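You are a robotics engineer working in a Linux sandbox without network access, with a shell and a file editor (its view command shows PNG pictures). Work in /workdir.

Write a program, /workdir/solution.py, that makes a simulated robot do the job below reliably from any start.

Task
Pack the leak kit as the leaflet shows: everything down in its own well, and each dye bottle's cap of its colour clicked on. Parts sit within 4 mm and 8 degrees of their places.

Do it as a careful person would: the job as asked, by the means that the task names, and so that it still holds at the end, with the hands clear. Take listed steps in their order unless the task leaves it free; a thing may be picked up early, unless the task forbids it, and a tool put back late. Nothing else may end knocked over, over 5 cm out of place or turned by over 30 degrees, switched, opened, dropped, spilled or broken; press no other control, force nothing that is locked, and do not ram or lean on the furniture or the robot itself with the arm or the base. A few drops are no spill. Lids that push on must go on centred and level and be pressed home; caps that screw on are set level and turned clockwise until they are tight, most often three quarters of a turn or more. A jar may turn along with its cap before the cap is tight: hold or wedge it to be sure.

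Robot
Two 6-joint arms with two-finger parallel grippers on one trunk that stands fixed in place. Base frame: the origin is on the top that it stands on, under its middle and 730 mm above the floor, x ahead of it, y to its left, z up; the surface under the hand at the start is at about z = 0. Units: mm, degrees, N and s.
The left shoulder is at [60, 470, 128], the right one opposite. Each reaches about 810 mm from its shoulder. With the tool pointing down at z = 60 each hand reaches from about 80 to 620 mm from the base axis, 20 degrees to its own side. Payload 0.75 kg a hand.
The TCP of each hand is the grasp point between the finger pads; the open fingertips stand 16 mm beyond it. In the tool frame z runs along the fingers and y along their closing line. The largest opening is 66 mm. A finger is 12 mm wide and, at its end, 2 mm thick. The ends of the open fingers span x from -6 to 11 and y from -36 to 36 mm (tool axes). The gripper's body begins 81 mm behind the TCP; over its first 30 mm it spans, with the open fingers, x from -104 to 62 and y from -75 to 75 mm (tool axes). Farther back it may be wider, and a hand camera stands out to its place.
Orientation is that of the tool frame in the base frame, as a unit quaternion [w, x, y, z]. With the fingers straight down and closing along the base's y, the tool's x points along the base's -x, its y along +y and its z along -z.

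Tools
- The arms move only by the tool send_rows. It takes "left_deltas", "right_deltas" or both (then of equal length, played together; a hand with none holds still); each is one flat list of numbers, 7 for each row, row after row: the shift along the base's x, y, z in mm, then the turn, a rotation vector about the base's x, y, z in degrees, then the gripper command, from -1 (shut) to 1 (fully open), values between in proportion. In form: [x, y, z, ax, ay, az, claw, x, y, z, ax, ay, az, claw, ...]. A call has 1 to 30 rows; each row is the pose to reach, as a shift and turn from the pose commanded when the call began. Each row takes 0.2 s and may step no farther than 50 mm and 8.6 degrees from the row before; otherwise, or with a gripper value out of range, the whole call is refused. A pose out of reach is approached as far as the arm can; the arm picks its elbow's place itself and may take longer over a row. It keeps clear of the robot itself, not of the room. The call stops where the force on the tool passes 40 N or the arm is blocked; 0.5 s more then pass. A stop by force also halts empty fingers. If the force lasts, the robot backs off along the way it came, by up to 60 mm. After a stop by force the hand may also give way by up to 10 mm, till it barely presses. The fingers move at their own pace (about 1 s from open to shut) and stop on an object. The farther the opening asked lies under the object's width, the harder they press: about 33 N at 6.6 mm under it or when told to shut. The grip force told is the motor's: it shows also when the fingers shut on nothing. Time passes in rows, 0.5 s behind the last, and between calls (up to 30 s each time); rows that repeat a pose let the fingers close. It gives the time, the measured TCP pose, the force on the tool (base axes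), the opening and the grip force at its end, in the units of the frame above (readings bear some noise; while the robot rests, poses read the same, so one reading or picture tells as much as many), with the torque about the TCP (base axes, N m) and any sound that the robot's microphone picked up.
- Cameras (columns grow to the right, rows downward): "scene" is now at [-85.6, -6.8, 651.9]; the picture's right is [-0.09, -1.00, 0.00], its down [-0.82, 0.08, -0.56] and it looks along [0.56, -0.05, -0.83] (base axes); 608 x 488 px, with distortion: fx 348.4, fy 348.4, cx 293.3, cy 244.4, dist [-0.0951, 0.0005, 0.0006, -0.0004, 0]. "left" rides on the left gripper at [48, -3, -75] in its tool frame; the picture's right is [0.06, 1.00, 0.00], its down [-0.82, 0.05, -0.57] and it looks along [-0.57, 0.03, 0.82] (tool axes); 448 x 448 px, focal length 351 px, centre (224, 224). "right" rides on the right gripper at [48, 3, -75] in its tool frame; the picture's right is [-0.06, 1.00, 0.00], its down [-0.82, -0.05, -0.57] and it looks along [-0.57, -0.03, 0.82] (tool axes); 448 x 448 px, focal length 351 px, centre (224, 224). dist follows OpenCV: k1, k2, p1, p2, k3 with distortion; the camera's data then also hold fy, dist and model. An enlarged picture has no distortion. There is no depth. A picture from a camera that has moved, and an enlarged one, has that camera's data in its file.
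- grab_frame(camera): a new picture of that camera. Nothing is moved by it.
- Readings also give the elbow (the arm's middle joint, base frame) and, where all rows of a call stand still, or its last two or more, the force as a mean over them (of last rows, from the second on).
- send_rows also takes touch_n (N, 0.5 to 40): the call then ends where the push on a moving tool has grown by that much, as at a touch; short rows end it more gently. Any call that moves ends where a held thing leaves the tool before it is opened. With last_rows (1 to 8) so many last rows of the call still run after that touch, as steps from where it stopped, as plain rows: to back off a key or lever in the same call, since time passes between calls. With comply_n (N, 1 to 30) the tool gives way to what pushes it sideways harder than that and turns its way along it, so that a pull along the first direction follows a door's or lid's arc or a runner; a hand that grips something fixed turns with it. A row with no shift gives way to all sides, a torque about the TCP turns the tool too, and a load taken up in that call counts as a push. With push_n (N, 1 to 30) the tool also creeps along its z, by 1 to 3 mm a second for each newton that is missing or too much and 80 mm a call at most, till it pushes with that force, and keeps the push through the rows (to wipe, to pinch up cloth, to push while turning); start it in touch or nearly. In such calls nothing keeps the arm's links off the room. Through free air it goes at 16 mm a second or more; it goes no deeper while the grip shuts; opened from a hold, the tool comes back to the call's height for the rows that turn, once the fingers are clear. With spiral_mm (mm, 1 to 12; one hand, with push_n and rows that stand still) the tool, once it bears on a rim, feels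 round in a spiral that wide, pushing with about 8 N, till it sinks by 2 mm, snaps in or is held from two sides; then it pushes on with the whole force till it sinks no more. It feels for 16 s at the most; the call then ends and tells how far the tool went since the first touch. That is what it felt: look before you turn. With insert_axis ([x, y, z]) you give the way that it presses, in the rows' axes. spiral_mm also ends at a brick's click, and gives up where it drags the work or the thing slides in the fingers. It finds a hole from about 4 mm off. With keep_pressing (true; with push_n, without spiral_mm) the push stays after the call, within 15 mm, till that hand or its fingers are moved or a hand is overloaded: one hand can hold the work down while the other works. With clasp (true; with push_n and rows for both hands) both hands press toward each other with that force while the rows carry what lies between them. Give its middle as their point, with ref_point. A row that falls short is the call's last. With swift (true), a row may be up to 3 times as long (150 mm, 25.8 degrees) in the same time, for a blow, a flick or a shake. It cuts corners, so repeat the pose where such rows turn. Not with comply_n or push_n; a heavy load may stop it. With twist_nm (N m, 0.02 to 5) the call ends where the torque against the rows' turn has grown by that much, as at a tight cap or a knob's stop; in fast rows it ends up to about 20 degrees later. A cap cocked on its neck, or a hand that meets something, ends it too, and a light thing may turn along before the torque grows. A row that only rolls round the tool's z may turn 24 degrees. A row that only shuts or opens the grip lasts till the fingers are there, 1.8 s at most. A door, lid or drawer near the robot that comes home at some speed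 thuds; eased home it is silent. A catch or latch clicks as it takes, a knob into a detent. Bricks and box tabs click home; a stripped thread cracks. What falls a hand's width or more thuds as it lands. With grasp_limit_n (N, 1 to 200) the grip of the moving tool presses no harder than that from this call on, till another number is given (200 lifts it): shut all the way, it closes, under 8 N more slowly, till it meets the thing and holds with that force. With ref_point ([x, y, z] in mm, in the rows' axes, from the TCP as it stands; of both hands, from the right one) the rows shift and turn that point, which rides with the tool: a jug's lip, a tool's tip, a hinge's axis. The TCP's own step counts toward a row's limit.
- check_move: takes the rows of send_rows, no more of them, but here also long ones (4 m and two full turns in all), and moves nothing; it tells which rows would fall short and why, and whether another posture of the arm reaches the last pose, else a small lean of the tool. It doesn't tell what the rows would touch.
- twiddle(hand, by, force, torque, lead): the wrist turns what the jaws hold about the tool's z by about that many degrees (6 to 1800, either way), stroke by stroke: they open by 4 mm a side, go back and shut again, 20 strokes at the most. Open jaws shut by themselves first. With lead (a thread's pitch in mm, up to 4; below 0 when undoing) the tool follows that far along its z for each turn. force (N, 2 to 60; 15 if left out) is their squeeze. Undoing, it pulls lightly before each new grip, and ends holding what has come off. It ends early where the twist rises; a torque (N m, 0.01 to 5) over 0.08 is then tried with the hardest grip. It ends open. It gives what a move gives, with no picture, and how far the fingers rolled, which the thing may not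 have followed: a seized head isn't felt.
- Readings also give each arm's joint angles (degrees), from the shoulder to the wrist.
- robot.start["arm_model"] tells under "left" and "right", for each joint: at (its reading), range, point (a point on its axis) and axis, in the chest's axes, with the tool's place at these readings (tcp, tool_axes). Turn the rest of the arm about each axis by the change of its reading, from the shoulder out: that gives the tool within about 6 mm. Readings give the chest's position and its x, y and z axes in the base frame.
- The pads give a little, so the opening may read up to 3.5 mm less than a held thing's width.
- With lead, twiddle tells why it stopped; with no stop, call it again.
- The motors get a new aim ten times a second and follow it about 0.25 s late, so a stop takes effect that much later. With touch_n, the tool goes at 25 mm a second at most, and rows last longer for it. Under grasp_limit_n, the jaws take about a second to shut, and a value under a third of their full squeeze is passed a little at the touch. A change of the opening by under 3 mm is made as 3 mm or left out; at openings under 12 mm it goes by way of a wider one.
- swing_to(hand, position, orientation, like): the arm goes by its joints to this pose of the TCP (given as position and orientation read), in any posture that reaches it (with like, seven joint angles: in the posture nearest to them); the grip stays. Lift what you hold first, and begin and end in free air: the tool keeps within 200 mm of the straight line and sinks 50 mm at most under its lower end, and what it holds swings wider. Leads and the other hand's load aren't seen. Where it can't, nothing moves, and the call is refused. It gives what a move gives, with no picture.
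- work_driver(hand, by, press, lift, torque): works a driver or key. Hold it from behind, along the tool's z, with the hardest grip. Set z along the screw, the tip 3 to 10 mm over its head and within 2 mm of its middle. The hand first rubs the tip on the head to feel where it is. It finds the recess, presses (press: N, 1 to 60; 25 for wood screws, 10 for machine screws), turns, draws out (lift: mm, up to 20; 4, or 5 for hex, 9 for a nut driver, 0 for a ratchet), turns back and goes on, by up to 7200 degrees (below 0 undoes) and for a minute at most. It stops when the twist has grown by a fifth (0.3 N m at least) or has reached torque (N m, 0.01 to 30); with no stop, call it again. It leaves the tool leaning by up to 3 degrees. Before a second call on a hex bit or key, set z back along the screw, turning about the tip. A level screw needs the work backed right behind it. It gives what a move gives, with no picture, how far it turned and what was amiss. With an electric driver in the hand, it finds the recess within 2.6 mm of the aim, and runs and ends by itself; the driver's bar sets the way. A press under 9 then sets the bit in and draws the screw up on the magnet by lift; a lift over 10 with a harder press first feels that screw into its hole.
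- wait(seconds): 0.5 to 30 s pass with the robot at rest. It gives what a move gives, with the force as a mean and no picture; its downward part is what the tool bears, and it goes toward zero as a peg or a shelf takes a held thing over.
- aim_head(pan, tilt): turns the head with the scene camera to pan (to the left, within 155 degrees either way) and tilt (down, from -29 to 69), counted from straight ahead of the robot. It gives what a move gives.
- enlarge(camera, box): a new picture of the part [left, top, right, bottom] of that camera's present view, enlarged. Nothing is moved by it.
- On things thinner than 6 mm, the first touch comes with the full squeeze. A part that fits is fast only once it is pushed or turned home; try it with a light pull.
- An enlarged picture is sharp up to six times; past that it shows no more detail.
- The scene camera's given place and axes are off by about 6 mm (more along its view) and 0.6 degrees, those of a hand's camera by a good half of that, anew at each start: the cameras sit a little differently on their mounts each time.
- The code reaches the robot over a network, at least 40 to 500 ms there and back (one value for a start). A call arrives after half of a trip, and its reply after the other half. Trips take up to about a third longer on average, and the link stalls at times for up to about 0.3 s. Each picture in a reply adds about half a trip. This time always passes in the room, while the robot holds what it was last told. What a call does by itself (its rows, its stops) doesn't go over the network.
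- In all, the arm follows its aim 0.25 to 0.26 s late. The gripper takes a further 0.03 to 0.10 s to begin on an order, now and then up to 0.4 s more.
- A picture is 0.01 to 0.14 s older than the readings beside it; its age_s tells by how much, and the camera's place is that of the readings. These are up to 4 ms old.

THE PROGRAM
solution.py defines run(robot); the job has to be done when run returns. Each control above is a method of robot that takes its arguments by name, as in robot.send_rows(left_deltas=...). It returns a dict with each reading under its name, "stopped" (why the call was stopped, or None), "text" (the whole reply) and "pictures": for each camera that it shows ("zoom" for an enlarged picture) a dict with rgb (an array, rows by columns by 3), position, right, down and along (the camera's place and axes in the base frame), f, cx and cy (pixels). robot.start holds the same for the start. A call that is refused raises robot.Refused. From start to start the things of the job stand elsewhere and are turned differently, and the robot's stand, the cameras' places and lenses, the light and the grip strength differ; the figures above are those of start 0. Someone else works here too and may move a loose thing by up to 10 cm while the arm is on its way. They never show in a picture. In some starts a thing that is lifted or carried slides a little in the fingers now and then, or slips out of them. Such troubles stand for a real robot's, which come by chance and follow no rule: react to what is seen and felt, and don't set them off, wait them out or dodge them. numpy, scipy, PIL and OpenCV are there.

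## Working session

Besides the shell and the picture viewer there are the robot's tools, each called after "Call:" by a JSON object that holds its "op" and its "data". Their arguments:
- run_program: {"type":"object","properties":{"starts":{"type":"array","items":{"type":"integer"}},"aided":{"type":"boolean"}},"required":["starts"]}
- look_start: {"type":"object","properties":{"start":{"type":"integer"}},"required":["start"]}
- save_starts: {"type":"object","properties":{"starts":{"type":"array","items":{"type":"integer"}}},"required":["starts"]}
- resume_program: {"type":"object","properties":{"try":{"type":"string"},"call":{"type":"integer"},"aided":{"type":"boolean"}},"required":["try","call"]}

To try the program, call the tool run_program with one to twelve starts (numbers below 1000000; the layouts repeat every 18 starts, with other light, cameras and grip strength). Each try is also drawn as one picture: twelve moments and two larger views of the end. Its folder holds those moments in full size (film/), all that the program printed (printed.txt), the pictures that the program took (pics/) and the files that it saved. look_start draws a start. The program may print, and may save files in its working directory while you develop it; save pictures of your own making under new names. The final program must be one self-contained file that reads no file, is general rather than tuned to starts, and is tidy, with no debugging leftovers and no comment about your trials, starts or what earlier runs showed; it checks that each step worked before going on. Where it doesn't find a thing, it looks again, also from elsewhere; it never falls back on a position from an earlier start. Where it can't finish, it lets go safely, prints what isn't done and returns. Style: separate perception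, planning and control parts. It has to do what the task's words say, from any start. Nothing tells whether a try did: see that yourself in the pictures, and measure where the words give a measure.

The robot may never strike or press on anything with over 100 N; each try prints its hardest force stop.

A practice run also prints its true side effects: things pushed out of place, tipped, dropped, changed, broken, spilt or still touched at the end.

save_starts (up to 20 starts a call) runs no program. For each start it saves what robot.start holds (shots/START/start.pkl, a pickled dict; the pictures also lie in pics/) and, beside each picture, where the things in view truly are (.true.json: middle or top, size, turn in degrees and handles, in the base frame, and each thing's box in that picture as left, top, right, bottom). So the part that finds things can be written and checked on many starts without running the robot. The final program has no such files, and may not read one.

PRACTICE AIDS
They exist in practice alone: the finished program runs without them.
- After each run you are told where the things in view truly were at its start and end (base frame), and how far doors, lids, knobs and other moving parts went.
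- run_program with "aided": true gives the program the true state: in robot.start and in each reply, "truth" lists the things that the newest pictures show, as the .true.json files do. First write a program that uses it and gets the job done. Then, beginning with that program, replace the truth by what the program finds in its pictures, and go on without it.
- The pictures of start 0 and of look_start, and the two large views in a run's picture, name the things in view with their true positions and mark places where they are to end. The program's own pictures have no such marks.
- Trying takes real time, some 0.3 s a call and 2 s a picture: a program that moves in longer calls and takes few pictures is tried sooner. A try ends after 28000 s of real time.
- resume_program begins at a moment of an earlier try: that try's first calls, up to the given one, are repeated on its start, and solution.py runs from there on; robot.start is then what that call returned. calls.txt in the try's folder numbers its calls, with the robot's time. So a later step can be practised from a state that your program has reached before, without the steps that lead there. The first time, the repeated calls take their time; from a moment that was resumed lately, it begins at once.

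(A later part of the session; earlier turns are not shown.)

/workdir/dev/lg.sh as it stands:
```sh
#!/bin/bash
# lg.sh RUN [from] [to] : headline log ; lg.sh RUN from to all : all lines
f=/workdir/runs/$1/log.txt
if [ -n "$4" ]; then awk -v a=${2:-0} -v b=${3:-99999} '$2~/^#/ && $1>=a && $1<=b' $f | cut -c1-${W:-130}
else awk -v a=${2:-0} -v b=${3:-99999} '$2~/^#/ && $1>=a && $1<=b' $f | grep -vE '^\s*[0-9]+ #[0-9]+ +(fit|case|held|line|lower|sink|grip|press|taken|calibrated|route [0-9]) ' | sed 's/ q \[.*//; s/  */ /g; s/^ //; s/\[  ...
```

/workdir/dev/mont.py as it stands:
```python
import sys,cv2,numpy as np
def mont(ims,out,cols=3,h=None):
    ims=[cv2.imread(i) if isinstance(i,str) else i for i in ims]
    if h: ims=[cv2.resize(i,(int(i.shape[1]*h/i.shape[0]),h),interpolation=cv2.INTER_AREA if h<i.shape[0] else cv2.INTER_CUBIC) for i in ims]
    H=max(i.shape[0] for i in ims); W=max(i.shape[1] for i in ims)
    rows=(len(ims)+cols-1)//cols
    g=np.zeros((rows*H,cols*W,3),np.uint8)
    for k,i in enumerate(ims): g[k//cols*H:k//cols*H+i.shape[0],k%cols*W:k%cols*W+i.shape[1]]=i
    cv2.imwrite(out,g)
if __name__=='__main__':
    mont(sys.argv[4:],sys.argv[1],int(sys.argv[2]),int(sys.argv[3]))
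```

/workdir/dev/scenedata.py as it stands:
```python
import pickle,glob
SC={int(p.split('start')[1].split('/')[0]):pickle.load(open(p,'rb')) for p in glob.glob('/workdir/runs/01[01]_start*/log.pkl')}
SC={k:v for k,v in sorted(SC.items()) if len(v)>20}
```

Call:
{"op": "run_program", "data": {"starts": [21,34,19,24,26,30,33,54,32,29], "aided": true}}

```text
start 21: the program ran to its end; ended at 1595 s after 1284 calls; force stops 0; side effects: none; picture: runs/024_start21/film.png
truly, at the start (base frame, mm): widest drain bung middle [579.0, 315.0, 37.0], turned 154.0 degrees; wide drain bung middle [415.0, -150.0, 37.0], turned 90.0 degrees; narrow drain bung middle [466.0, 329.0, 37.0], turned 15.0 degrees; narrowest drain bung middle [405.0, -328.0, 37.0], turned 12.0 degrees; dye bottle middle [672.0, 397.0, 48.0], turned -111.0 degrees; dye bottle middle [441.0, -224.0, 48.0], turned -152.0 degrees; dye bottle middle [316.0, 346.0, 36.0], turned 33.0 degrees; sniffer bell middle [679.0, -331.0, 38.0], turned -131.0 degrees; pressure gauge middle [597.0, -228.0, 25.0], turned -4.0 degrees; smoke pellet pack middle [576.0, 393.0, 30.0], turned 174.0 degrees; purple torch middle [655.0, -60.0, 31.0], turned 90.0 degrees; long listening rod middle [655.0, 95.0, 26.0], turned 90.0 degrees; short listening rod middle [656.0, 250.0, 26.0], turned 90.0 degrees; bottle cap middle [503.0, -228.0, 22.0], turned 85.0 degrees; bottle cap middle [489.0, 398.0, 22.0], turned 111.0 degrees; bottle cap middle [611.0, -1.0, 22.0], turned -77.0 degrees
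truly, at the end (base frame, mm): widest drain bung middle [424.0, -37.0, 49.0], turned 91.0 degrees; wide drain bung middle [424.0, 28.0, 49.0], turned -89.0 degrees; narrow drain bung middle [424.0, 86.0, 50.0], turned 90.0 degrees; narrowest drain bung middle [423.0, 134.0, 49.0], turned -87.0 degrees; dye bottle middle [489.0, -46.0, 56.0], turned -124.0 degrees; dye bottle middle [488.0, 6.0, 56.0], turned 87.0 degrees; dye bottle middle [487.0, 54.0, 56.0], turned 93.0 degrees; sniffer bell middle [424.0, 194.0, 52.0], turned -127.0 degrees; pressure gauge middle [506.0, -266.0, 25.0], turned 149.0 degrees; smoke pellet pack middle [489.0, 203.0, 42.0], turned -89.0 degrees; purple torch middle [548.0, -6.0, 41.0], turned 91.0 degrees; long listening rod middle [536.0, 150.0, 41.0], turned 90.0 degrees; short listening rod middle [566.0, 150.0, 41.0], turned 90.0 degrees; bottle cap middle [489.0, -46.0, 88.0], turned -105.0 degrees; bottle cap middle [488.0, 6.0, 88.0], turned 113.0 degrees; bottle cap middle [487.0, 54.0, 88.0], turned -166.0 degrees
truly, parts that move: kitchen scale tare button slides from 0 (shut) to 2 (open) mm: -0 at the start, -0 to -0 on the way, -0 at the end
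setback: stopped in row 4 (right hand): the held thing left the tool; the commanded pose is now the measured one
Not packed: gauge

start 34: the program ran to its end; ended at 1170 s after 900 calls; force stops 1, the hardest at 40 N; side effects: none; picture: runs/024_start34/film.png
truly, at the start (base frame, mm): widest drain bung middle [548.0, 206.0, 37.0], turned 149.0 degrees; wide drain bung middle [381.0, -269.0, 37.0], turned -23.0 degrees; narrow drain bung middle [389.0, 172.0, 37.0], turned 120.0 degrees; narrowest drain bung middle [676.0, -353.0, 37.0], turned -33.0 degrees; dye bottle middle [664.0, 205.0, 48.0], turned -33.0 degrees; dye bottle middle [446.0, -279.0, 48.0], turned -156.0 degrees; dye bottle middle [469.0, 202.0, 48.0], turned -55.0 degrees; sniffer bell middle [417.0, -465.0, 38.0], turned -73.0 degrees; pressure gauge middle [565.0, -293.0, 25.0], turned 103.0 degrees; smoke pellet pack middle [399.0, 312.0, 30.0], turned -166.0 degrees; purple torch middle [655.0, -210.0, 31.0], turned 90.0 degrees; long listening rod middle [655.0, -55.0, 26.0], turned 90.0 degrees; short listening rod middle [655.0, 100.0, 26.0], turned 90.0 degrees; bottle cap middle [622.0, -37.0, 22.0], turned -170.0 degrees; bottle cap middle [446.0, 321.0, 22.0], turned 80.0 degrees; bottle cap middle [545.0, -463.0, 22.0], turned -174.0 degrees
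truly, at the end (base frame, mm): widest drain bung middle [424.0, -187.0, 49.0], turned 85.0 degrees; wide drain bung middle [423.0, -120.0, 50.0], turned -91.0 degrees; narrow drain bung middle [422.0, -65.0, 49.0], turned 89.0 degrees; narrowest drain bung middle [421.0, -18.0, 49.0], turned 92.0 degrees; dye bottle middle [487.0, -195.0, 56.0], turned -71.0 degrees; dye bottle middle [488.0, -144.0, 56.0], turned 144.0 degrees; dye bottle middle [489.0, -95.0, 56.0], turned 20.0 degrees; sniffer bell middle [421.0, 45.0, 52.0], turned 47.0 degrees; pressure gauge middle [487.0, -25.0, 40.0], turned 90.0 degrees; smoke pellet pack middle [487.0, 53.0, 42.0], turned 90.0 degrees; purple torch middle [546.0, -156.0, 41.0], turned 90.0 degrees; long listening rod middle [533.0, -1.0, 41.0], turned 90.0 degrees; short listening rod middle [563.0, 1.0, 41.0], turned 90.0 degrees; bottle cap middle [487.0, -195.0, 88.0], turned -94.0 degrees; bottle cap middle [488.0, -144.0, 88.0], turned 87.0 degrees; bottle cap middle [489.0, -95.0, 88.0], turned -90.0 degrees
setback: stopped in row 3 (left hand): the force on the tool passed its limit at 40 N (the readings are from after the stop); the commanded pose is now the measured one
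setback: the pose of the pack is in doubt
setback: stopped in row 9 (left hand): the held thing left the tool; the commanded pose is now the measured one
The kit is packed.

start 19: the program ran to its end; ended at 902 s after 710 calls; force stops 0; side effects: none; picture: runs/024_start19/film.png
truly, at the start (base frame, mm): widest drain bung middle [563.0, 318.0, 37.0], turned 150.0 degrees; wide drain bung middle [283.0, -319.0, 25.0], turned -75.0 degrees; narrow drain bung middle [401.0, 183.0, 37.0], turned 153.0 degrees; narrowest drain bung middle [573.0, -340.0, 37.0], turned -55.0 degrees; dye bottle middle [656.0, -80.0, 48.0], turned -163.0 degrees; dye bottle middle [411.0, -394.0, 48.0], turned -19.0 degrees; dye bottle middle [330.0, 221.0, 48.0], turned -108.0 degrees; sniffer bell middle [627.0, -439.0, 38.0], turned -36.0 degrees; pressure gauge middle [473.0, -398.0, 25.0], turned -97.0 degrees; smoke pellet pack middle [333.0, 326.0, 30.0], turned 135.0 degrees; purple torch middle [605.0, -210.0, 31.0], turned 90.0 degrees; long listening rod middle [605.0, -55.0, 26.0], turned 90.0 degrees; short listening rod middle [605.0, 100.0, 26.0], turned 90.0 degrees; bottle cap middle [378.0, -449.0, 22.0], turned -53.0 degrees; bottle cap middle [529.0, 120.0, 22.0], turned -74.0 degrees; bottle cap middle [507.0, -283.0, 22.0], turned 41.0 degrees
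truly, at the end (base frame, mm): widest drain bung middle [373.0, -185.0, 49.0], turned 87.0 degrees; wide drain bung middle [372.0, -119.0, 49.0], turned -90.0 degrees; narrow drain bung middle [373.0, -61.0, 49.0], turned -90.0 degrees; narrowest drain bung middle [373.0, -15.0, 49.0], turned -89.0 degrees; dye bottle middle [656.0, -79.0, 48.0], turned -163.0 degrees; dye bottle middle [438.0, -143.0, 56.0], turned -49.0 degrees; dye bottle middle [438.0, -94.0, 56.0], turned -2.0 degrees; sniffer bell middle [374.0, 47.0, 52.0], turned 64.0 degrees; pressure gauge middle [439.0, -23.0, 40.0], turned 90.0 degrees; smoke pellet pack middle [437.0, 56.0, 42.0], turned 90.0 degrees; purple torch middle [498.0, -154.0, 41.0], turned 90.0 degrees; long listening rod middle [486.0, 1.0, 41.0], turned 90.0 degrees; short listening rod middle [514.0, 1.0, 41.0], turned 90.0 degrees; bottle cap middle [375.0, -448.0, 22.0], turned -149.0 degrees; bottle cap middle [438.0, -143.0, 88.0], turned 133.0 degrees; bottle cap middle [438.0, -94.0, 88.0], turned -72.0 degrees
setback: it is not where it was
setback: it is not where it was
setback: it is not where it was
setback: it is not where it was
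setback: it is not where it was
setback: it is not where it was
setback: it is not where it was
setback: it is not where it was
too many setbacks

start 24: the program ran to its end; ended at 1360 s after 926 calls; force stops 0; side effects: none; picture: runs/024_start24/film.png
truly, at the start (base frame, mm): widest drain bung middle [547.0, 277.0, 37.0], turned -162.0 degrees; wide drain bung middle [283.0, -246.0, 25.0], turned 160.0 degrees; narrow drain bung middle [278.0, 337.0, 25.0], turned -156.0 degrees; narrowest drain bung middle [448.0, -355.0, 37.0], turned 101.0 degrees; dye bottle middle [645.0, 399.0, 48.0], turned -81.0 degrees; dye bottle middle [395.0, -183.0, 48.0], turned -91.0 degrees; dye bottle middle [385.0, 332.0, 48.0], turned -137.0 degrees; sniffer bell middle [366.0, -368.0, 38.0], turned -17.0 degrees; pressure gauge middle [548.0, -273.0, 25.0], turned 16.0 degrees; smoke pellet pack middle [474.0, 368.0, 30.0], turned -61.0 degrees; purple torch middle [605.0, -110.0, 31.0], turned 90.0 degrees; long listening rod middle [605.0, 45.0, 26.0], turned 90.0 degrees; short listening rod middle [606.0, 200.0, 26.0], turned 90.0 degrees; bottle cap middle [614.0, -355.0, 22.0], turned 66.0 degrees; bottle cap middle [612.0, 351.0, 22.0], turned 175.0 degrees; bottle cap middle [619.0, -207.0, 22.0], turned -104.0 degrees
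truly, at the end (base frame, mm): widest drain bung middle [372.0, -87.0, 49.0], turned -92.0 degrees; wide drain bung middle [374.0, -21.0, 50.0], turned -89.0 degrees; narrow drain bung middle [373.0, 36.0, 49.0], turned -90.0 degrees; narrowest drain bung middle [374.0, 82.0, 49.0], turned -90.0 degrees; dye bottle middle [645.0, 399.0, 48.0], turned -81.0 degrees; dye bottle middle [439.0, -45.0, 56.0], turned 177.0 degrees; dye bottle middle [439.0, 6.0, 56.0], turned -93.0 degrees; sniffer bell middle [373.0, 143.0, 52.0], turned 117.0 degrees; pressure gauge middle [438.0, 74.0, 40.0], turned 90.0 degrees; smoke pellet pack middle [438.0, 153.0, 42.0], turned 91.0 degrees; purple torch middle [499.0, -57.0, 41.0], turned 90.0 degrees; long listening rod middle [484.0, 101.0, 41.0], turned 90.0 degrees; short listening rod middle [514.0, 100.0, 41.0], turned 90.0 degrees; bottle cap middle [439.0, -45.0, 88.0], turned 83.0 degrees; bottle cap middle [439.0, 6.0, 88.0], turned -165.0 degrees; leaflet middle [165.0, 83.0, 133.0], turned 90.0 degrees
setback: the green bottle is not found
setback: the green bottle is not found
setback: the green bottle is not found
setback: the green bottle is not found
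setback: the green bottle is not found
setback: the green bottle is not found
setback: the green bottle is not found
setback: the green bottle is not found
too many setbacks

start 26: the program ran to its end; ended at 1304 s after 780 calls; force stops 0; side effects: none; picture: runs/024_start26/film.png
truly, at the start (base frame, mm): widest drain bung middle [602.0, 290.0, 37.0], turned 56.0 degrees; wide drain bung middle [362.0, -226.0, 37.0], turned 140.0 degrees; narrow drain bung middle [397.0, 179.0, 37.0], turned 108.0 degrees; narrowest drain bung middle [575.0, -427.0, 37.0], turned 25.0 degrees; dye bottle middle [547.0, 219.0, 48.0], turned 112.0 degrees; dye bottle middle [339.0, -291.0, 48.0], turned 45.0 degrees; dye bottle middle [275.0, 226.0, 36.0], turned -124.0 degrees; sniffer bell middle [438.0, -418.0, 38.0], turned 85.0 degrees; pressure gauge middle [467.0, -320.0, 25.0], turned 0.0 degrees; smoke pellet pack middle [568.0, 373.0, 30.0], turned -21.0 degrees; purple torch middle [605.0, -160.0, 31.0], turned 90.0 degrees; long listening rod middle [605.0, -5.0, 26.0], turned 90.0 degrees; short listening rod middle [605.0, 150.0, 26.0], turned 90.0 degrees; bottle cap middle [577.0, -238.0, 22.0], turned -92.0 degrees; bottle cap middle [552.0, 176.0, 22.0], turned -179.0 degrees; bottle cap middle [551.0, -291.0, 22.0], turned 28.0 degrees
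truly, at the end (base frame, mm): widest drain bung middle [372.0, -136.0, 49.0], turned -89.0 degrees; wide drain bung middle [372.0, -71.0, 49.0], turned -88.0 degrees; narrow drain bung middle [373.0, -14.0, 49.0], turned 90.0 degrees; narrowest drain bung middle [374.0, 34.0, 49.0], turned 88.0 degrees; dye bottle middle [437.0, -144.0, 56.0], turned -127.0 degrees; dye bottle middle [437.0, -95.0, 56.0], turned 0.0 degrees; dye bottle middle [437.0, -45.0, 56.0], turned -34.0 degrees; sniffer bell middle [373.0, 94.0, 52.0], turned 37.0 degrees; pressure gauge middle [437.0, 25.0, 40.0], turned 90.0 degrees; smoke pellet pack middle [437.0, 103.0, 42.0], turned -90.0 degrees; purple torch middle [499.0, -106.0, 41.0], turned 90.0 degrees; long listening rod middle [486.0, 51.0, 41.0], turned 90.0 degrees; short listening rod middle [516.0, 50.0, 41.0], turned 90.0 degrees; bottle cap middle [437.0, -144.0, 88.0], turned -110.0 degrees; bottle cap middle [437.0, -95.0, 88.0], turned 157.0 degrees; bottle cap middle [437.0, -45.0, 88.0], turned -161.0 degrees
setback: stopped in row 6 (left hand): the held thing left the tool; the commanded pose is now the measured one
The kit is packed.

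start 30: the program ran to its end; ended at 1288 s after 768 calls; force stops 0; side effects: none; picture: runs/024_start30/film.png
truly, at the start (base frame, mm): widest drain bung middle [470.0, 374.0, 37.0], turned -46.0 degrees; wide drain bung middle [277.0, -219.0, 25.0], turned -165.0 degrees; narrow drain bung middle [403.0, 258.0, 37.0], turned -28.0 degrees; narrowest drain bung middle [346.0, -381.0, 37.0], turned -48.0 degrees; dye bottle middle [549.0, 270.0, 48.0], turned -18.0 degrees; dye bottle middle [269.0, -282.0, 36.0], turned -154.0 degrees; dye bottle middle [320.0, 310.0, 48.0], turned -10.0 degrees; sniffer bell middle [452.0, -209.0, 38.0], turned 179.0 degrees; pressure gauge middle [627.0, -316.0, 25.0], turned -97.0 degrees; smoke pellet pack middle [645.0, 345.0, 30.0], turned 127.0 degrees; purple torch middle [605.0, -110.0, 31.0], turned 90.0 degrees; long listening rod middle [605.0, 45.0, 26.0], turned 90.0 degrees; short listening rod middle [606.0, 200.0, 26.0], turned 90.0 degrees; bottle cap middle [440.0, -284.0, 22.0], turned 102.0 degrees; bottle cap middle [562.0, 373.0, 22.0], turned -136.0 degrees; bottle cap middle [644.0, -96.0, 22.0], turned -78.0 degrees
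truly, at the end (base frame, mm): widest drain bung middle [371.0, -87.0, 49.0], turned -90.0 degrees; wide drain bung middle [373.0, -21.0, 49.0], turned -90.0 degrees; narrow drain bung middle [373.0, 35.0, 49.0], turned 90.0 degrees; narrowest drain bung middle [373.0, 82.0, 49.0], turned -90.0 degrees; dye bottle middle [439.0, -96.0, 56.0], turned -33.0 degrees; dye bottle middle [438.0, -45.0, 56.0], turned 66.0 degrees; dye bottle middle [436.0, 5.0, 56.0], turned 19.0 degrees; sniffer bell middle [372.0, 145.0, 52.0], turned -91.0 degrees; pressure gauge middle [437.0, 73.0, 40.0], turned 90.0 degrees; smoke pellet pack middle [437.0, 154.0, 42.0], turned 90.0 degrees; purple torch middle [496.0, -56.0, 41.0], turned 90.0 degrees; long listening rod middle [485.0, 100.0, 41.0], turned 90.0 degrees; short listening rod middle [513.0, 99.0, 41.0], turned 90.0 degrees; bottle cap middle [439.0, -96.0, 88.0], turned -91.0 degrees; bottle cap middle [438.0, -45.0, 88.0], turned 73.0 degrees; bottle cap middle [436.0, 5.0, 88.0], turned 170.0 degrees
The kit is packed.

start 33: the program ran to its end; ended at 932 s after 659 calls; force stops 0; side effects: none; picture: runs/024_start33/film.png
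truly, at the start (base frame, mm): widest drain bung middle [548.0, 422.0, 37.0], turned -1.0 degrees; wide drain bung middle [414.0, -181.0, 37.0], turned 130.0 degrees; narrow drain bung middle [312.0, 342.0, 37.0], turned 30.0 degrees; narrowest drain bung middle [624.0, -382.0, 37.0], turned 66.0 degrees; dye bottle middle [451.0, 300.0, 48.0], turned -178.0 degrees; dye bottle middle [392.0, -256.0, 48.0], turned 33.0 degrees; dye bottle middle [386.0, 274.0, 48.0], turned 68.0 degrees; sniffer bell middle [654.0, -218.0, 38.0], turned 98.0 degrees; pressure gauge middle [439.0, -371.0, 25.0], turned 149.0 degrees; smoke pellet pack middle [635.0, 389.0, 30.0], turned 157.0 degrees; purple torch middle [605.0, -110.0, 31.0], turned 90.0 degrees; long listening rod middle [605.0, 45.0, 26.0], turned 90.0 degrees; short listening rod middle [606.0, 200.0, 26.0], turned 90.0 degrees; bottle cap middle [330.0, -356.0, 22.0], turned 114.0 degrees; bottle cap middle [644.0, 134.0, 22.0], turned 79.0 degrees; bottle cap middle [535.0, -160.0, 22.0], turned -21.0 degrees
truly, at the end (base frame, mm): widest drain bung middle [373.0, -86.0, 50.0], turned -90.0 degrees; wide drain bung middle [374.0, -22.0, 50.0], turned 91.0 degrees; narrow drain bung middle [373.0, 34.0, 49.0], turned -90.0 degrees; narrowest drain bung middle [374.0, 81.0, 49.0], turned 90.0 degrees; dye bottle middle [439.0, -96.0, 56.0], turned -117.0 degrees; dye bottle middle [437.0, -46.0, 56.0], turned -41.0 degrees; dye bottle middle [438.0, 4.0, 56.0], turned -157.0 degrees; sniffer bell middle [375.0, 144.0, 52.0], turned -142.0 degrees; pressure gauge middle [437.0, 73.0, 40.0], turned 90.0 degrees; smoke pellet pack middle [439.0, 152.0, 42.0], turned 91.0 degrees; purple torch middle [499.0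, -57.0, 41.0], turned 90.0 degrees; long listening rod middle [487.0, 100.0, 41.0], turned 90.0 degrees; short listening rod middle [516.0, 100.0, 41.0], turned 90.0 degrees; bottle cap middle [439.0, -96.0, 88.0], turned -94.0 degrees; bottle cap middle [437.0, -46.0, 88.0], turned -174.0 degrees; bottle cap middle [438.0, 4.0, 88.0], turned 172.0 degrees
The kit is packed.

start 54: the program ran to its end; ended at 1106 s after 826 calls; force stops 0; side effects: none; picture: runs/024_start54/film.png
truly, at the start (base frame, mm): widest drain bung middle [465.0, 300.0, 37.0], turned 90.0 degrees; wide drain bung middle [356.0, -386.0, 37.0], turned 14.0 degrees; narrow drain bung middle [365.0, 160.0, 37.0], turned 90.0 degrees; narrowest drain bung middle [559.0, -348.0, 37.0], turned -61.0 degrees; dye bottle middle [497.0, 212.0, 48.0], turned 125.0 degrees; dye bottle middle [246.0, -356.0, 14.0], turned -87.0 degrees; dye bottle middle [361.0, 212.0, 48.0], turned 21.0 degrees; sniffer bell middle [450.0, -478.0, 38.0], turned 150.0 degrees; pressure gauge middle [483.0, -356.0, 25.0], turned 70.0 degrees; smoke pellet pack middle [579.0, 258.0, 30.0], turned -33.0 degrees; purple torch middle [605.0, -210.0, 31.0], turned 90.0 degrees; long listening rod middle [605.0, -55.0, 26.0], turned 90.0 degrees; short listening rod middle [605.0, 100.0, 26.0], turned 90.0 degrees; bottle cap middle [640.0, -370.0, 22.0], turned 32.0 degrees; bottle cap middle [372.0, 317.0, 22.0], turned -115.0 degrees; bottle cap middle [640.0, -98.0, 22.0], turned -179.0 degrees
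truly, at the end (base frame, mm): widest drain bung middle [372.0, -187.0, 50.0], turned -91.0 degrees; wide drain bung middle [373.0, -121.0, 49.0], turned 90.0 degrees; narrow drain bung middle [372.0, -64.0, 49.0], turned -90.0 degrees; narrowest drain bung middle [373.0, -18.0, 49.0], turned -90.0 degrees; dye bottle middle [438.0, -196.0, 56.0], turned 50.0 degrees; dye bottle middle [438.0, -144.0, 56.0], turned -45.0 degrees; dye bottle middle [438.0, -96.0, 56.0], turned 123.0 degrees; sniffer bell middle [372.0, 46.0, 52.0], turned -137.0 degrees; pressure gauge middle [438.0, -23.0, 40.0], turned 90.0 degrees; smoke pellet pack middle [439.0, 53.0, 42.0], turned -89.0 degrees; purple torch middle [496.0, -154.0, 41.0], turned 90.0 degrees; long listening rod middle [486.0, 0.0, 41.0], turned 90.0 degrees; short listening rod middle [515.0, 0.0, 41.0], turned 90.0 degrees; bottle cap middle [438.0, -196.0, 88.0], turned -140.0 degrees; bottle cap middle [438.0, -144.0, 88.0], turned 83.0 degrees; bottle cap middle [438.0, -96.0, 88.0], turned -89.0 degrees
The kit is packed.

start 32: the program ran to its end; ended at 817 s after 593 calls; force stops 0; side effects: kit dye blue is still touched; picture: runs/024_start32/film.png
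truly, at the start (base frame, mm): widest drain bung middle [629.0, 201.0, 37.0], turned -87.0 degrees; wide drain bung middle [275.0, -382.0, 25.0], turned 108.0 degrees; narrow drain bung middle [365.0, 160.0, 37.0], turned 90.0 degrees; narrowest drain bung middle [541.0, -407.0, 37.0], turned -52.0 degrees; dye bottle middle [523.0, 256.0, 48.0], turned -147.0 degrees; dye bottle middle [366.0, -273.0, 48.0], turned -177.0 degrees; dye bottle middle [245.0, 260.0, 14.0], turned 88.0 degrees; sniffer bell middle [631.0, -448.0, 38.0], turned -7.0 degrees; pressure gauge middle [467.0, -370.0, 25.0], turned 0.0 degrees; smoke pellet pack middle [474.0, 281.0, 30.0], turned 4.0 degrees; purple torch middle [605.0, -210.0, 31.0], turned 90.0 degrees; long listening rod middle [605.0, -55.0, 26.0], turned 90.0 degrees; short listening rod middle [605.0, 100.0, 26.0], turned 90.0 degrees; bottle cap middle [501.0, -255.0, 22.0], turned -166.0 degrees; bottle cap middle [620.0, 289.0, 22.0], turned -128.0 degrees; bottle cap middle [410.0, -465.0, 22.0], turned -150.0 degrees
truly, at the end (base frame, mm): widest drain bung middle [372.0, -186.0, 50.0], turned -91.0 degrees; wide drain bung middle [373.0, -120.0, 49.0], turned 90.0 degrees; narrow drain bung middle [373.0, -64.0, 49.0], turned -90.0 degrees; narrowest drain bung middle [374.0, -18.0, 49.0], turned -90.0 degrees; dye bottle middle [523.0, 256.0, 48.0], turned -147.0 degrees; dye bottle middle [366.0, -273.0, 48.0], turned -177.0 degrees; dye bottle middle [245.0, 256.0, 25.0], turned 88.0 degrees; sniffer bell middle [374.0, 46.0, 52.0], turned 145.0 degrees; pressure gauge middle [438.0, -23.0, 40.0], turned 90.0 degrees; smoke pellet pack middle [438.0, 53.0, 42.0], turned -89.0 degrees; purple torch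 middle [496.0, -157.0, 41.0], turned 90.0 degrees; short listening rod middle [515.0, -1.0, 41.0], turned 90.0 degrees; bottle cap middle [501.0, -257.0, 22.0], turned -79.0 degrees; bottle cap middle [622.0, 288.0, 22.0], turned -45.0 degrees; bottle cap middle [411.0, -466.0, 22.0], turned -65.0 degrees; leaflet middle [177.0, -37.0, 133.0], turned 92.0 degrees
setback: stopped in row 8 (left hand): the held thing left the tool; the commanded pose is now the measured one
setback: stopped in row 6 (right hand): the held thing left the tool; the commanded pose is now the measured one
setback: it is not where it was
setback: it is not where it was
setback: it is not where it was
setback: it is not where it was
setback: it is not where it was
setback: it is not where it was
too many setbacks

start 29: the program ran to its end; ended at 1139 s after 867 calls; force stops 1, the hardest at 43 N; side effects: none; picture: runs/024_start29/film.png
truly, at the start (base frame, mm): widest drain bung middle [486.0, 256.0, 37.0], turned -107.0 degrees; wide drain bung middle [277.0, -351.0, 25.0], turned -67.0 degrees; narrow drain bung middle [423.0, 134.0, 37.0], turned 149.0 degrees; narrowest drain bung middle [473.0, -402.0, 37.0], turned 132.0 degrees; dye bottle middle [608.0, 256.0, 48.0], turned -150.0 degrees; dye bottle middle [354.0, -265.0, 48.0], turned -105.0 degrees; dye bottle middle [289.0, 217.0, 36.0], turned -142.0 degrees; sniffer bell middle [368.0, -471.0, 38.0], turned 170.0 degrees; pressure gauge middle [458.0, -309.0, 25.0], turned -170.0 degrees; smoke pellet pack middle [321.0, 318.0, 30.0], turned 22.0 degrees; purple torch middle [605.0, -210.0, 31.0], turned 90.0 degrees; long listening rod middle [605.0, -55.0, 26.0], turned 90.0 degrees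; short listening rod middle [605.0, 100.0, 26.0], turned 90.0 degrees; bottle cap middle [532.0, -267.0, 22.0], turned -1.0 degrees; bottle cap middle [583.0, 343.0, 22.0], turned 51.0 degrees; bottle cap middle [609.0, -393.0, 22.0], turned 0.0 degrees
truly, at the end (base frame, mm): widest drain bung middle [372.0, -186.0, 49.0], turned 88.0 degrees; wide drain bung middle [373.0, -121.0, 49.0], turned -89.0 degrees; narrow drain bung middle [372.0, -64.0, 49.0], turned 84.0 degrees; narrowest drain bung middle [372.0, -17.0, 49.0], turned -89.0 degrees; dye bottle middle [438.0, -196.0, 56.0], turned 121.0 degrees; dye bottle middle [437.0, -146.0, 56.0], turned 106.0 degrees; dye bottle middle [438.0, -94.0, 56.0], turned -14.0 degrees; sniffer bell middle [371.0, 44.0, 52.0], turned -54.0 degrees; pressure gauge middle [437.0, -25.0, 40.0], turned 90.0 degrees; smoke pellet pack middle [438.0, 52.0, 42.0], turned -90.0 degrees; purple torch middle [496.0, -155.0, 41.0], turned 90.0 degrees; long listening rod middle [485.0, 0.0, 41.0], turned 90.0 degrees; short listening rod middle [516.0, 0.0, 41.0], turned 90.0 degrees; bottle cap middle [438.0, -196.0, 88.0], turned -60.0 degrees; bottle cap middle [437.0, -146.0, 88.0], turned 165.0 degrees; bottle cap middle [438.0, -94.0, 88.0], turned -179.0 degrees
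setback: stopped in row 2 (right hand): the force on the tool passed its limit at 43 N (the readings are from after the stop); the commanded pose is now the measured one
The kit is packed.
```

```bash
cd /workdir
f(){ sed 's/  */ /g; s/\[ /[/g; s/ q \[.*//' | cut -c1-125; }; echo 21; grep -E "gauge" runs/024_start21/log.txt | grep -vE " fit | plan " | f | head -22; echo 19; grep -E "green bottle" runs/024_start19/log.txt | f | head -12; echo 24;  grep -E "green bottle|FOUND" runs/024_start24/log.txt | f | head -8; echo 32; grep -E "blue bottle|SETBACK" runs/024_start32/log.txt | f | head -16
```

```text
21
 404 #301 TAKE gauge right [590.5 -221.2 24.7] tilt 40 w 51.20
 422 #315 SET gauge [542.5 -309.3 12. ] cost 27.22 tilt 41 lift 0.0
 443 #331 LEFT gauge [50.7 -428.2 -14.1 -0.3 -0. 28.4] TRUE [-3.8 -4.9 -0.4] tilt 0 yaw 119.0
 443 #334 TAKE gauge right [542.5 -308.5 25.4] tilt 40 w 51.20
 456 #346 SET gauge [542.5 -309.3 12. ] cost 27.05 tilt 42 lift 0.0
 475 #361 LEFT gauge [52.6 -429.8 -13.4 -0.1 0. -56.7] TRUE [-4.4 -5.4 -1. ] tilt 0 yaw 33.0
 475 #364 TAKE gauge right [544.5 -310.1 26.1] tilt 40 w 51.20
 487 #375 SET gauge [542.5 -309.3 12. ] cost 26.77 tilt 40 lift 0.0
 497 #385 LEFT gauge [53.1 -429.8 -13.2 0.1 0. -60.2] TRUE [-4.3 -5.8 -1.3] tilt 0 yaw 30.0
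 497 #388 TAKE gauge right [545. -310.1 26.3] tilt 40 w 51.20
 510 #400 SET gauge [542.5 -309.3 12. ] cost 26.83 tilt 40 lift 0.0
 520 #410 LEFT gauge [53. -427.8 -13.3 0. -0.1 -59.5] TRUE [-4.1 -5.9 -1.2] tilt 0 yaw 30.0
 520 #413 TAKE gauge right [544.8 -308.2 26.2] tilt 40 w 51.20
 532 #424 SET gauge [542.5 -309.3 12. ] cost 26.81 tilt 40 lift -0.0
 542 #434 LEFT gauge [52.5 -429.6 -13.1 -0.1 0.1 -60. ] TRUE [-3.7 -6. -1.3] tilt 0 yaw 30.0
 542 #437 TAKE gauge right [544.4 -309.9 26.4] tilt 40 w 51.20
 554 #448 SET gauge [542.5 -309.3 12. ] cost 26.84 tilt 40 lift 0.0
 565 #460 LEFT gauge [51.9 -428.7 -13.4 0.1 -0.1 -60.1] TRUE [-5. -5.9 -1.1] tilt 0 yaw 30.0
 565 #463 TAKE gauge right [543.7 -309.1 26.1] tilt 40 w 51.20
 577 #474 SET gauge [542.5 -309.3 12. ] cost 26.81 tilt 40 lift 0.0
 586 #484 LEFT gauge [51.9 -429. -13.1 -0. 0.1 -59.6] TRUE [-4. -5.7 -1.4] tilt 0 yaw 30.0
1100 #910 MAKESHIFT gauge ('right', array([0., 0., -0.]), array([17.9])) 3.53
19
 11 #11 FOUND 15 missing ['green bottle'] 4.20
 102 #67 FOUND [] missing ['green bottle'] 1.03
 154 #111 FOUND [] missing ['green bottle'] 1.18
 202 #153 FOUND [] missing ['green bottle'] 1.09
 252 #195 FOUND [] missing ['green bottle'] 1.16
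 305 #240 FOUND [] missing ['green bottle'] 1.03
 350 #277 FOUND [] missing ['green bottle'] 1.23
 393 #312 FOUND [] missing ['green bottle'] 1.12
 456 #360 FOUND [] missing ['green bottle'] 1.12
 490 #391 FOUND [('green bottle', [668.0, -76.0, 26.0])] missing [] 0.91
 490 #392 fit green bottle d140 q0.30/277 [0.6 0.4 0.1 -0. -0.3 0. ]
 647 #515 TAKE green bottle right [668.5 -76.3 26.4] tilt 50 w 28.20
24
 12 #11 FOUND 15 missing ['green bottle'] 4.54
 118 #67 FOUND [] missing ['green bottle'] 1.15
 164 #95 FOUND [] missing ['green bottle'] 1.08
 218 #134 FOUND [] missing ['green bottle'] 1.09
 264 #168 FOUND [] missing ['green bottle'] 1.27
 317 #210 FOUND [] missing ['green bottle'] 1.22
 382 #256 FOUND [] missing ['green bottle'] 1.22
 438 #294 FOUND [] missing ['green bottle'] 1.17
32
 12 #19 fit blue bottle d8 q0.57/238 [0.2 0.1 -0.1 0. 1.7 0.9]
 386 #277 SETBACK stopped in row 8 (left hand): the held thing left the tool; the commanded pose is now the measured one
 580 #411 SETBACK stopped in row 6 (right hand): the held thing left the tool; the commanded pose is now the measured one
 597 #424 SETBACK it is not where it was
 613 #435 SETBACK it is not where it was
 628 #446 SETBACK it is not where it was
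 643 #457 SETBACK it is not where it was
 658 #468 SETBACK it is not where it was
 674 #479 SETBACK it is not where it was
 789 #578 TAKE blue bottle left [255.3 247.1 14. ] tilt 38 w 28.20
 802 #582 fit blue bottle d191 q0.76/245 [0.2 -0.1 -0.4 -0. -1.3 -0.8]
 804 #584 fit blue bottle d192 q0.67/260 [-0.6 -0.2 0.4 -0. -0.7 0.1]
 804 #584 fit blue bottle d193 q0.82/244 [0.9 -0.3 -2.6 -0.1 -3.9 0.2]
 817 #593 SET blue bottle final cost 4.70 tilt 49 lift 0.0
 817 #593 SETBACK no free route
```

```bash
cd /workdir; W=120 dev/lg.sh 024_start32 540 830 | grep -v stray | head -40; ls runs/024_start24/pics | head -30 | tr '\n' ' '; ls runs/024_start32/film
```

```text
561 #397 both d138 q0.92/303 d139 q0.92/303 [0. 0. 0. -0. 0.1 -0. ]
561 #397 PACKED bell [1. 0.8 0.5 -0.3 -0.1 -0. ] TRUE [-10.2 13.1 -0.5] tilt 0 yaw 145.0
561 #400 TAKE long rod right [618. -69.2 26.2] tilt 33 w 14.10
577 #410 SET long rod final cost 10.87 tilt 31 lift 10.0
580 #411 STOPPED stopped in row 6 (right hand): the held thing left the tool; the commanded pose is now the measured one
580 #411 SETBACK stopped in row 6 (right hand): the held thing left the tool; the commanded pose is now the measured one
588 #420 FOUND [('long rod', [616.0, -68.0, 26.0])] missing [] 2.01
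588 #421 TAKE long rod right [616.4 -68.3 25.8] tilt 33 w 14.10
597 #424 NEAR long rod None
597 #424 SETBACK it is not where it was
604 #431 FOUND [('long rod', [616.0, -68.0, 26.0])] missing [] 1.93
604 #432 TAKE long rod right [616.4 -68.3 25.9] tilt 25 w 14.10
613 #435 NEAR long rod None
613 #435 SETBACK it is not where it was
619 #442 FOUND [('long rod', [616.0, -68.0, 26.0])] missing [] 1.88
619 #443 TAKE long rod right [616.4 -68.3 25.8] tilt 33 w 14.10
628 #446 NEAR long rod None
628 #446 SETBACK it is not where it was
634 #453 FOUND [('long rod', [616.0, -68.0, 26.0])] missing [] 1.96
634 #454 TAKE long rod right [616.4 -68.2 25.9] tilt 25 w 14.10
643 #457 NEAR long rod None
643 #457 SETBACK it is not where it was
649 #464 FOUND [('long rod', [616.0, -68.0, 26.0])] missing [] 1.66
649 #465 TAKE long rod right [616.4 -68.3 25.8] tilt 25 w 14.10
658 #468 NEAR long rod None
658 #468 SETBACK it is not where it was
664 #475 FOUND [('long rod', [616.0, -68.0, 26.0])] missing [] 2.05
664 #476 TAKE long rod right [616.4 -68.3 25.9] tilt 33 w 14.10
674 #479 NEAR long rod None
674 #479 SETBACK it is not where it was
681 #486 FOUND [('long rod', [616.0, -68.0, 26.0])] missing [] 2.09
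681 #487 TAKE short rod left [618. 87.1 25.8] tilt 35 w 14.10
703 #501 SET short rod final cost 12.14 tilt 28 lift 11.2
725 #517 both d172 q0.59/231 d173 q0.59/231 [0. -0.2 -0.5 0.3 -0. -0. ]
725 #517 PACKED short rod [0.5 -1.6 -0.8 0.5 0. -0.3] TRUE [-10.7 13.4 0.5] tilt 35 yaw 90.0
725 #520 GONE ['long rod']
725 #523 FOUND [('long rod', [616.0, -68.0, 26.0])] missing [] 1.97
725 #524 TAKE torch right [617.8 -223.4 31.4] tilt 15 w 23.90
747 #538 SET torch final cost 5.90 tilt 1 lift 11.2
789 #571 both d188 q0.59/231 d189 q0.59/231 [-0.1 1.4 1.9 0.6 0. 0.2]
000_left.json 000_left.png 000_right.json 000_right.png 000_scene.json 000_scene.png 008_scene.json 008_scene.png 009_zoom.json 009_zoom.png 010_zoom.json 010_zoom.png 011_zoom.json 011_zoom.png 012_zoom.json 012_zoom.png 013_zoom.json 013_zoom.png 014_zoom.json 014_zoom.png 016_zoom.json 016_zoom.png 017_zoom.json 017_zoom.png 018_zoom.json 018_zoom.png 019_zoom.json 019_zoom.png 020_zoom.json 020_zoom.png 00_0s.png
01_33s.png
02_56s.png
03_100s.png
04_145s.png
05_206s.png
06_262s.png
07_361s.png
08_501s.png
09_652s.png
10_729s.png
11_817s.png
```

View /workdir/runs/024_start32/film.png

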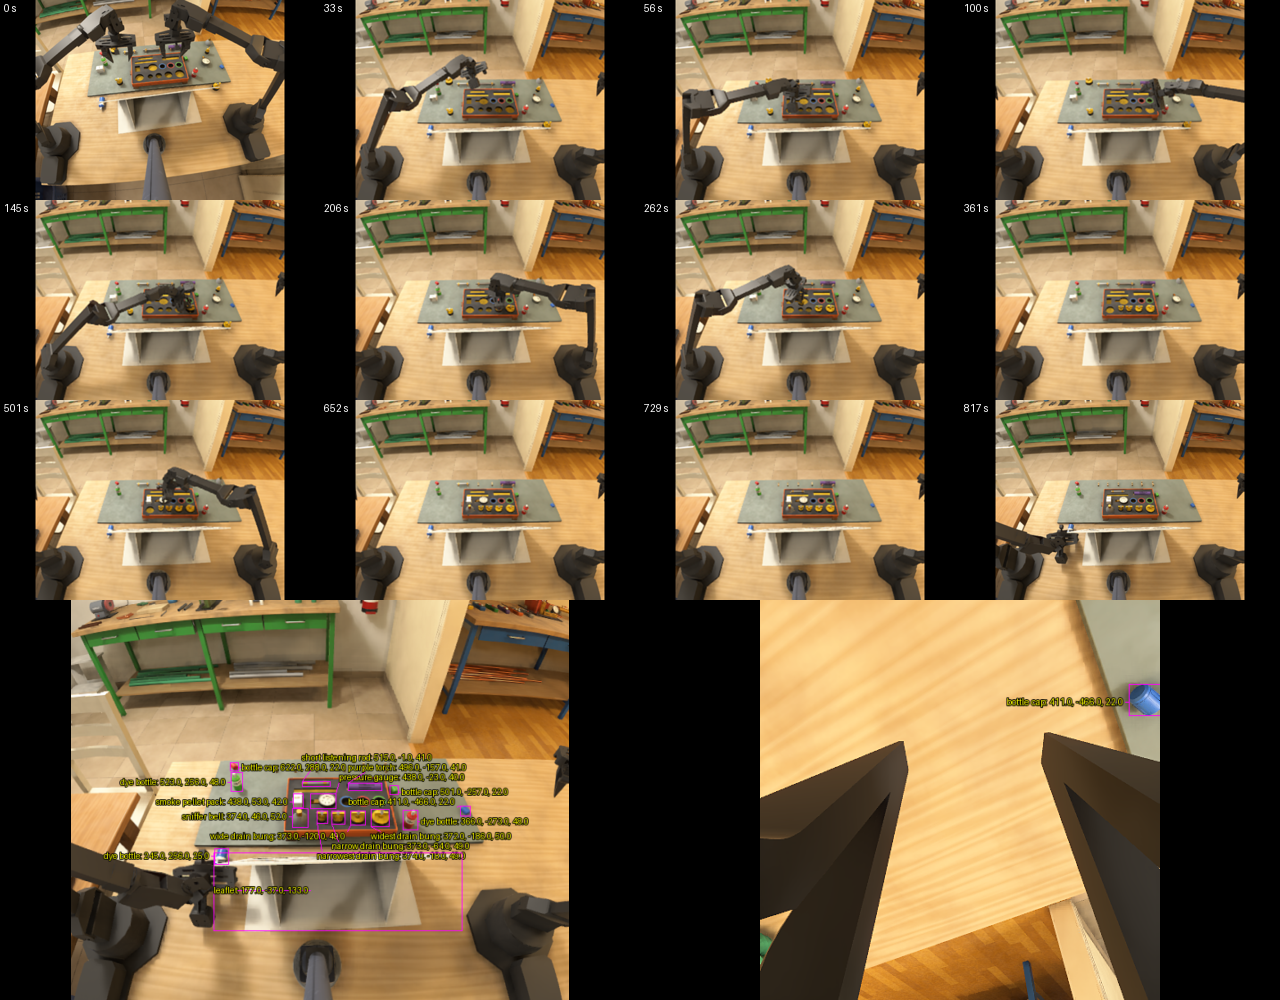

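```bash
cd /workdir; dev/lg.sh 024_start32 588 597 all | grep fit | cut -c1-70; n=$(dev/lg.sh 024_start32 589 597 all | grep "fit long" | head -1 | grep -oE " d[0-9]+" | tr -d ' d'); python3 dev/mont.py tmp/m.png 2 440 runs/024_start32/d$(printf %04d $n).jpg runs/024_start32/d$(printf %04d $((n-2))).jpg runs/024_start19/pics/012_zoom.png runs/024_start24/pics/013_zoom.png
```

```text
 588 #421    fit long rod d143 q0.16/137 [-0.7 -0.  -0.1 -0.3  0.  -0.
 597 #424    fit long rod d144 q0.16/102 [-0.9  0.9  0.2  0.2 -0.   1.
 597 #424    fit long rod d145 q0.14/83 [  0.6  -4.8  -4.1 -11.6   0. 
```

View /workdir/tmp/m.png

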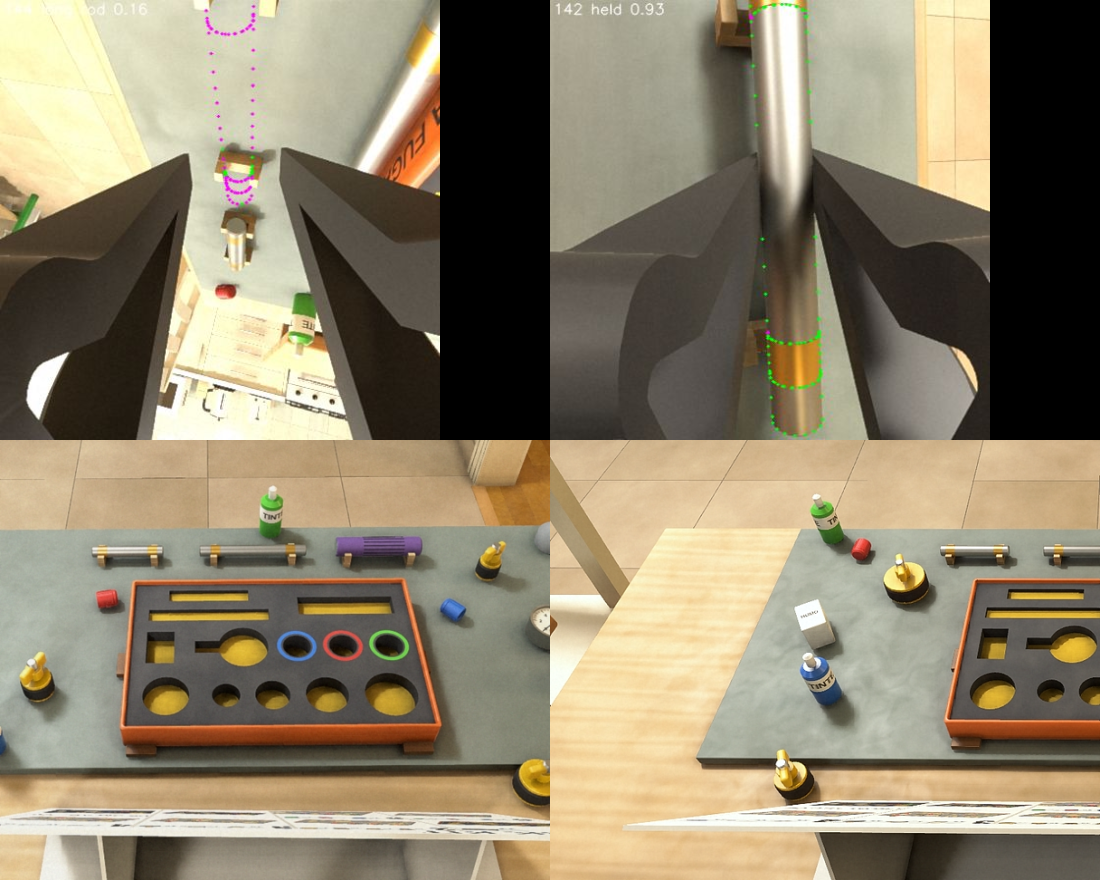

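```bash
cd /workdir; cat dev/t_scene.py | head -30; cat runs/024_start19/pics/012_zoom.json | cut -c1-400; sed -n '/^def fixture_shapes/,/^def leaflet_shape/p' src/c_kit.py; sed -n '1,/^class Contour/p' src/d_vision.py | tail -n +5
```

```text
from env import *
from scenedata import SC
class Ov:
    def __init__(s,L): s.L=L; s.fix=np.eye(4)
    def view(s,x): v=View(x['pic']); v.place=s.fix@v.place; return v
    def look(s,c,r): return s.view([x for x in s.L if x['tag']==('case' if r==330 else 'leaflet')][0])
for k in [int(a) for a in sys.argv[1:]] or SC:
    L=SC[k]; W=World(); ov=Ov(L); F=Finder(W,ov); t=time.time()
    tr=dict(zip(NAMES,L[1]['truth'])); rod=tr['long rod']['centre']; C=pose([rod[0]-172,rod[1]-15,42])
    F.find_case(); F.find_leaflet(.7); back=C@inverse(W.case); Q={}
    old=F.search
    def search(p,*a): f=old(p,*a); Q[p.name]=f and f.quality; return f
    F.search=search
    F.inventory([ov.view(x) for x in L if x['tag']=='tile'],False); out=[]
    for p in W.parts:
        if p.pose is None: out.append(p.name+' NONE'); continue
        c=apply(back@p.pose,[p.shape.middle])[0]; e=min(np.linalg.norm(c-t['centre']) for t in L[1]['truth'] if t['name'].split()[-1]==p.name.split()[-1] and (p.name.split()[-1] in('cap','bottle') or t is tr[p.name]))
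        if e>4 or p.name in('pack','long rod','short rod'): out.append('%s %.0f q%.2f'%(p.name,e,Q[p.name])+('!!!' if e>5 else ''))
    print(k,' | '.join(out),flush=True)
{"position": [-79.2, 0.0, 659.6], "right": [-0.0003, -1.0, 0.0], "down": [-0.766, 0.0002, -0.6428], "along": [0.6428, -0.0002, -0.766], "f": 824.3, "cx": 233.3, "cy": 228.6, "age_s": 0.042}
def fixture_shapes():
    """The mat, the table, the stops round the case and the cradles of the rods and the torch, in the case's frame."""
    floor, mat = pose(-FOAM_TOP * Z), pose((MAT_TOP - FOAM_TOP) * Z)
    stops = [((102.5, 112), (126, 156)), ((102.5, 112), (-156, -126)), ((-15, 15), (159, 169))]
    shapes = [Shape([block(*MAT_SPAN.T, (0, MAT_TOP), 'mat', floor, 8)]),
              Shape([block((-900, MAT_SPAN[1, 0]), (-900, 900), (-30, 0), 'table', floor, 200)]),
              Shape([block(xs, ys, (0, 9), 'stop', mat @ spin(2, turn)) for xs, ys in stops for turn in (0, 180)])]
    for y, span, r in CRADLES.values():
        pieces = [((-r - 4.5, r + 4.5), (0, CRADLE_TOP))] + [((x, x + 4), (CRADLE_TOP, r + 10)) for x in (r + .5, -r - 4.5)]
        shapes.append(Shape([block(xs, (-4, 4), zs, 'wood', mat @ pose([CRADLE_X, y + end, 0]))
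                             for xs, zs in pieces for end in (-span, span)]))
    return shapes


def leaflet_shape():
# ======================================================================================

def tones(rgb):
    """Colours as (red against green, yellow against blue, brightness), all blind to the light's strength."""
    log = np.log(np.asarray(rgb, np.float32) + 20)
    return log @ np.array([[.9, .45, .2], [-.9, .45, .2], [0, -.9, .2]], np.float32)


PAINT_TONES = tones(list(PAINTS.values()))
PALE, SHINY, DULL = (np.isin(list(PAINTS), names) for names in (
    ['white', 'card', 'carton', 'unknown'], ['steel', 'grey', 'zinc'], ['foam', 'wall']))


class View:
    """A picture without distortion, and the pose of its camera (x right, y down, z along the view)."""

    def __init__(self, picture, place=None):
        self.rgb, self.f = picture['rgb'], picture['f']
        self.centre = np.array([picture['cx'], picture['cy']]) - .5
        self.size = np.array(self.rgb.shape[1::-1])
        if place is None:
            axes = np.array([picture[k] for k in ('right', 'down', 'along')]).T
            place = pose(picture['position'], Rotation.from_matrix(axes).as_matrix())
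        self.place, self.robot_parts = place, []
        self.smooth = cv2.GaussianBlur(self.rgb.astype(np.float32), (0, 0), .7)
        self.tones = np.dstack([tones(self.smooth), np.clip((self.smooth[..., 1] - 215) / 25, 0, 1)])  # the last is glare

    @property
    def eye(self):
        return self.place[:3, 3]

    def screen(self, bodies):
        """Notes the parts of the robot that may be in the camera's way."""
        self.robot_parts = [(shape, inverse(self.place) @ T) for shape, T in bodies]
        return self

    def screens(self):
        return [(shape, self.place @ T) for shape, T in self.robot_parts]

    def project(self, points):
        local = (np.asarray(points, float) - self.eye) @ self.place[:3, :3]
        return local[..., :2] / np.maximum(local[..., 2:], 1e-3) * self.f + self.centre

    def rays(self, pixels):
        flat = (np.asarray(pixels, float) - self.centre) / self.f
        return unit(np.concatenate([flat, np.ones_like(flat[..., :1])], -1)) @ self.place[:3, :3].T

    def off_centre(self, points):
        return np.abs(self.project(points) / self.size - .5).max(-1)

    def shows(self, pixels, margin=3):
        return ((pixels > margin) & (pixels < self.size - 1 - margin)).all(-1)


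def sample(image, pixels):
    pixels = pixels.astype(np.float32)
    return cv2.remap(image, pixels[..., 0], pixels[..., 1], cv2.INTER_LINEAR, borderMode=cv2.BORDER_REPLICATE)


class Contour:
```

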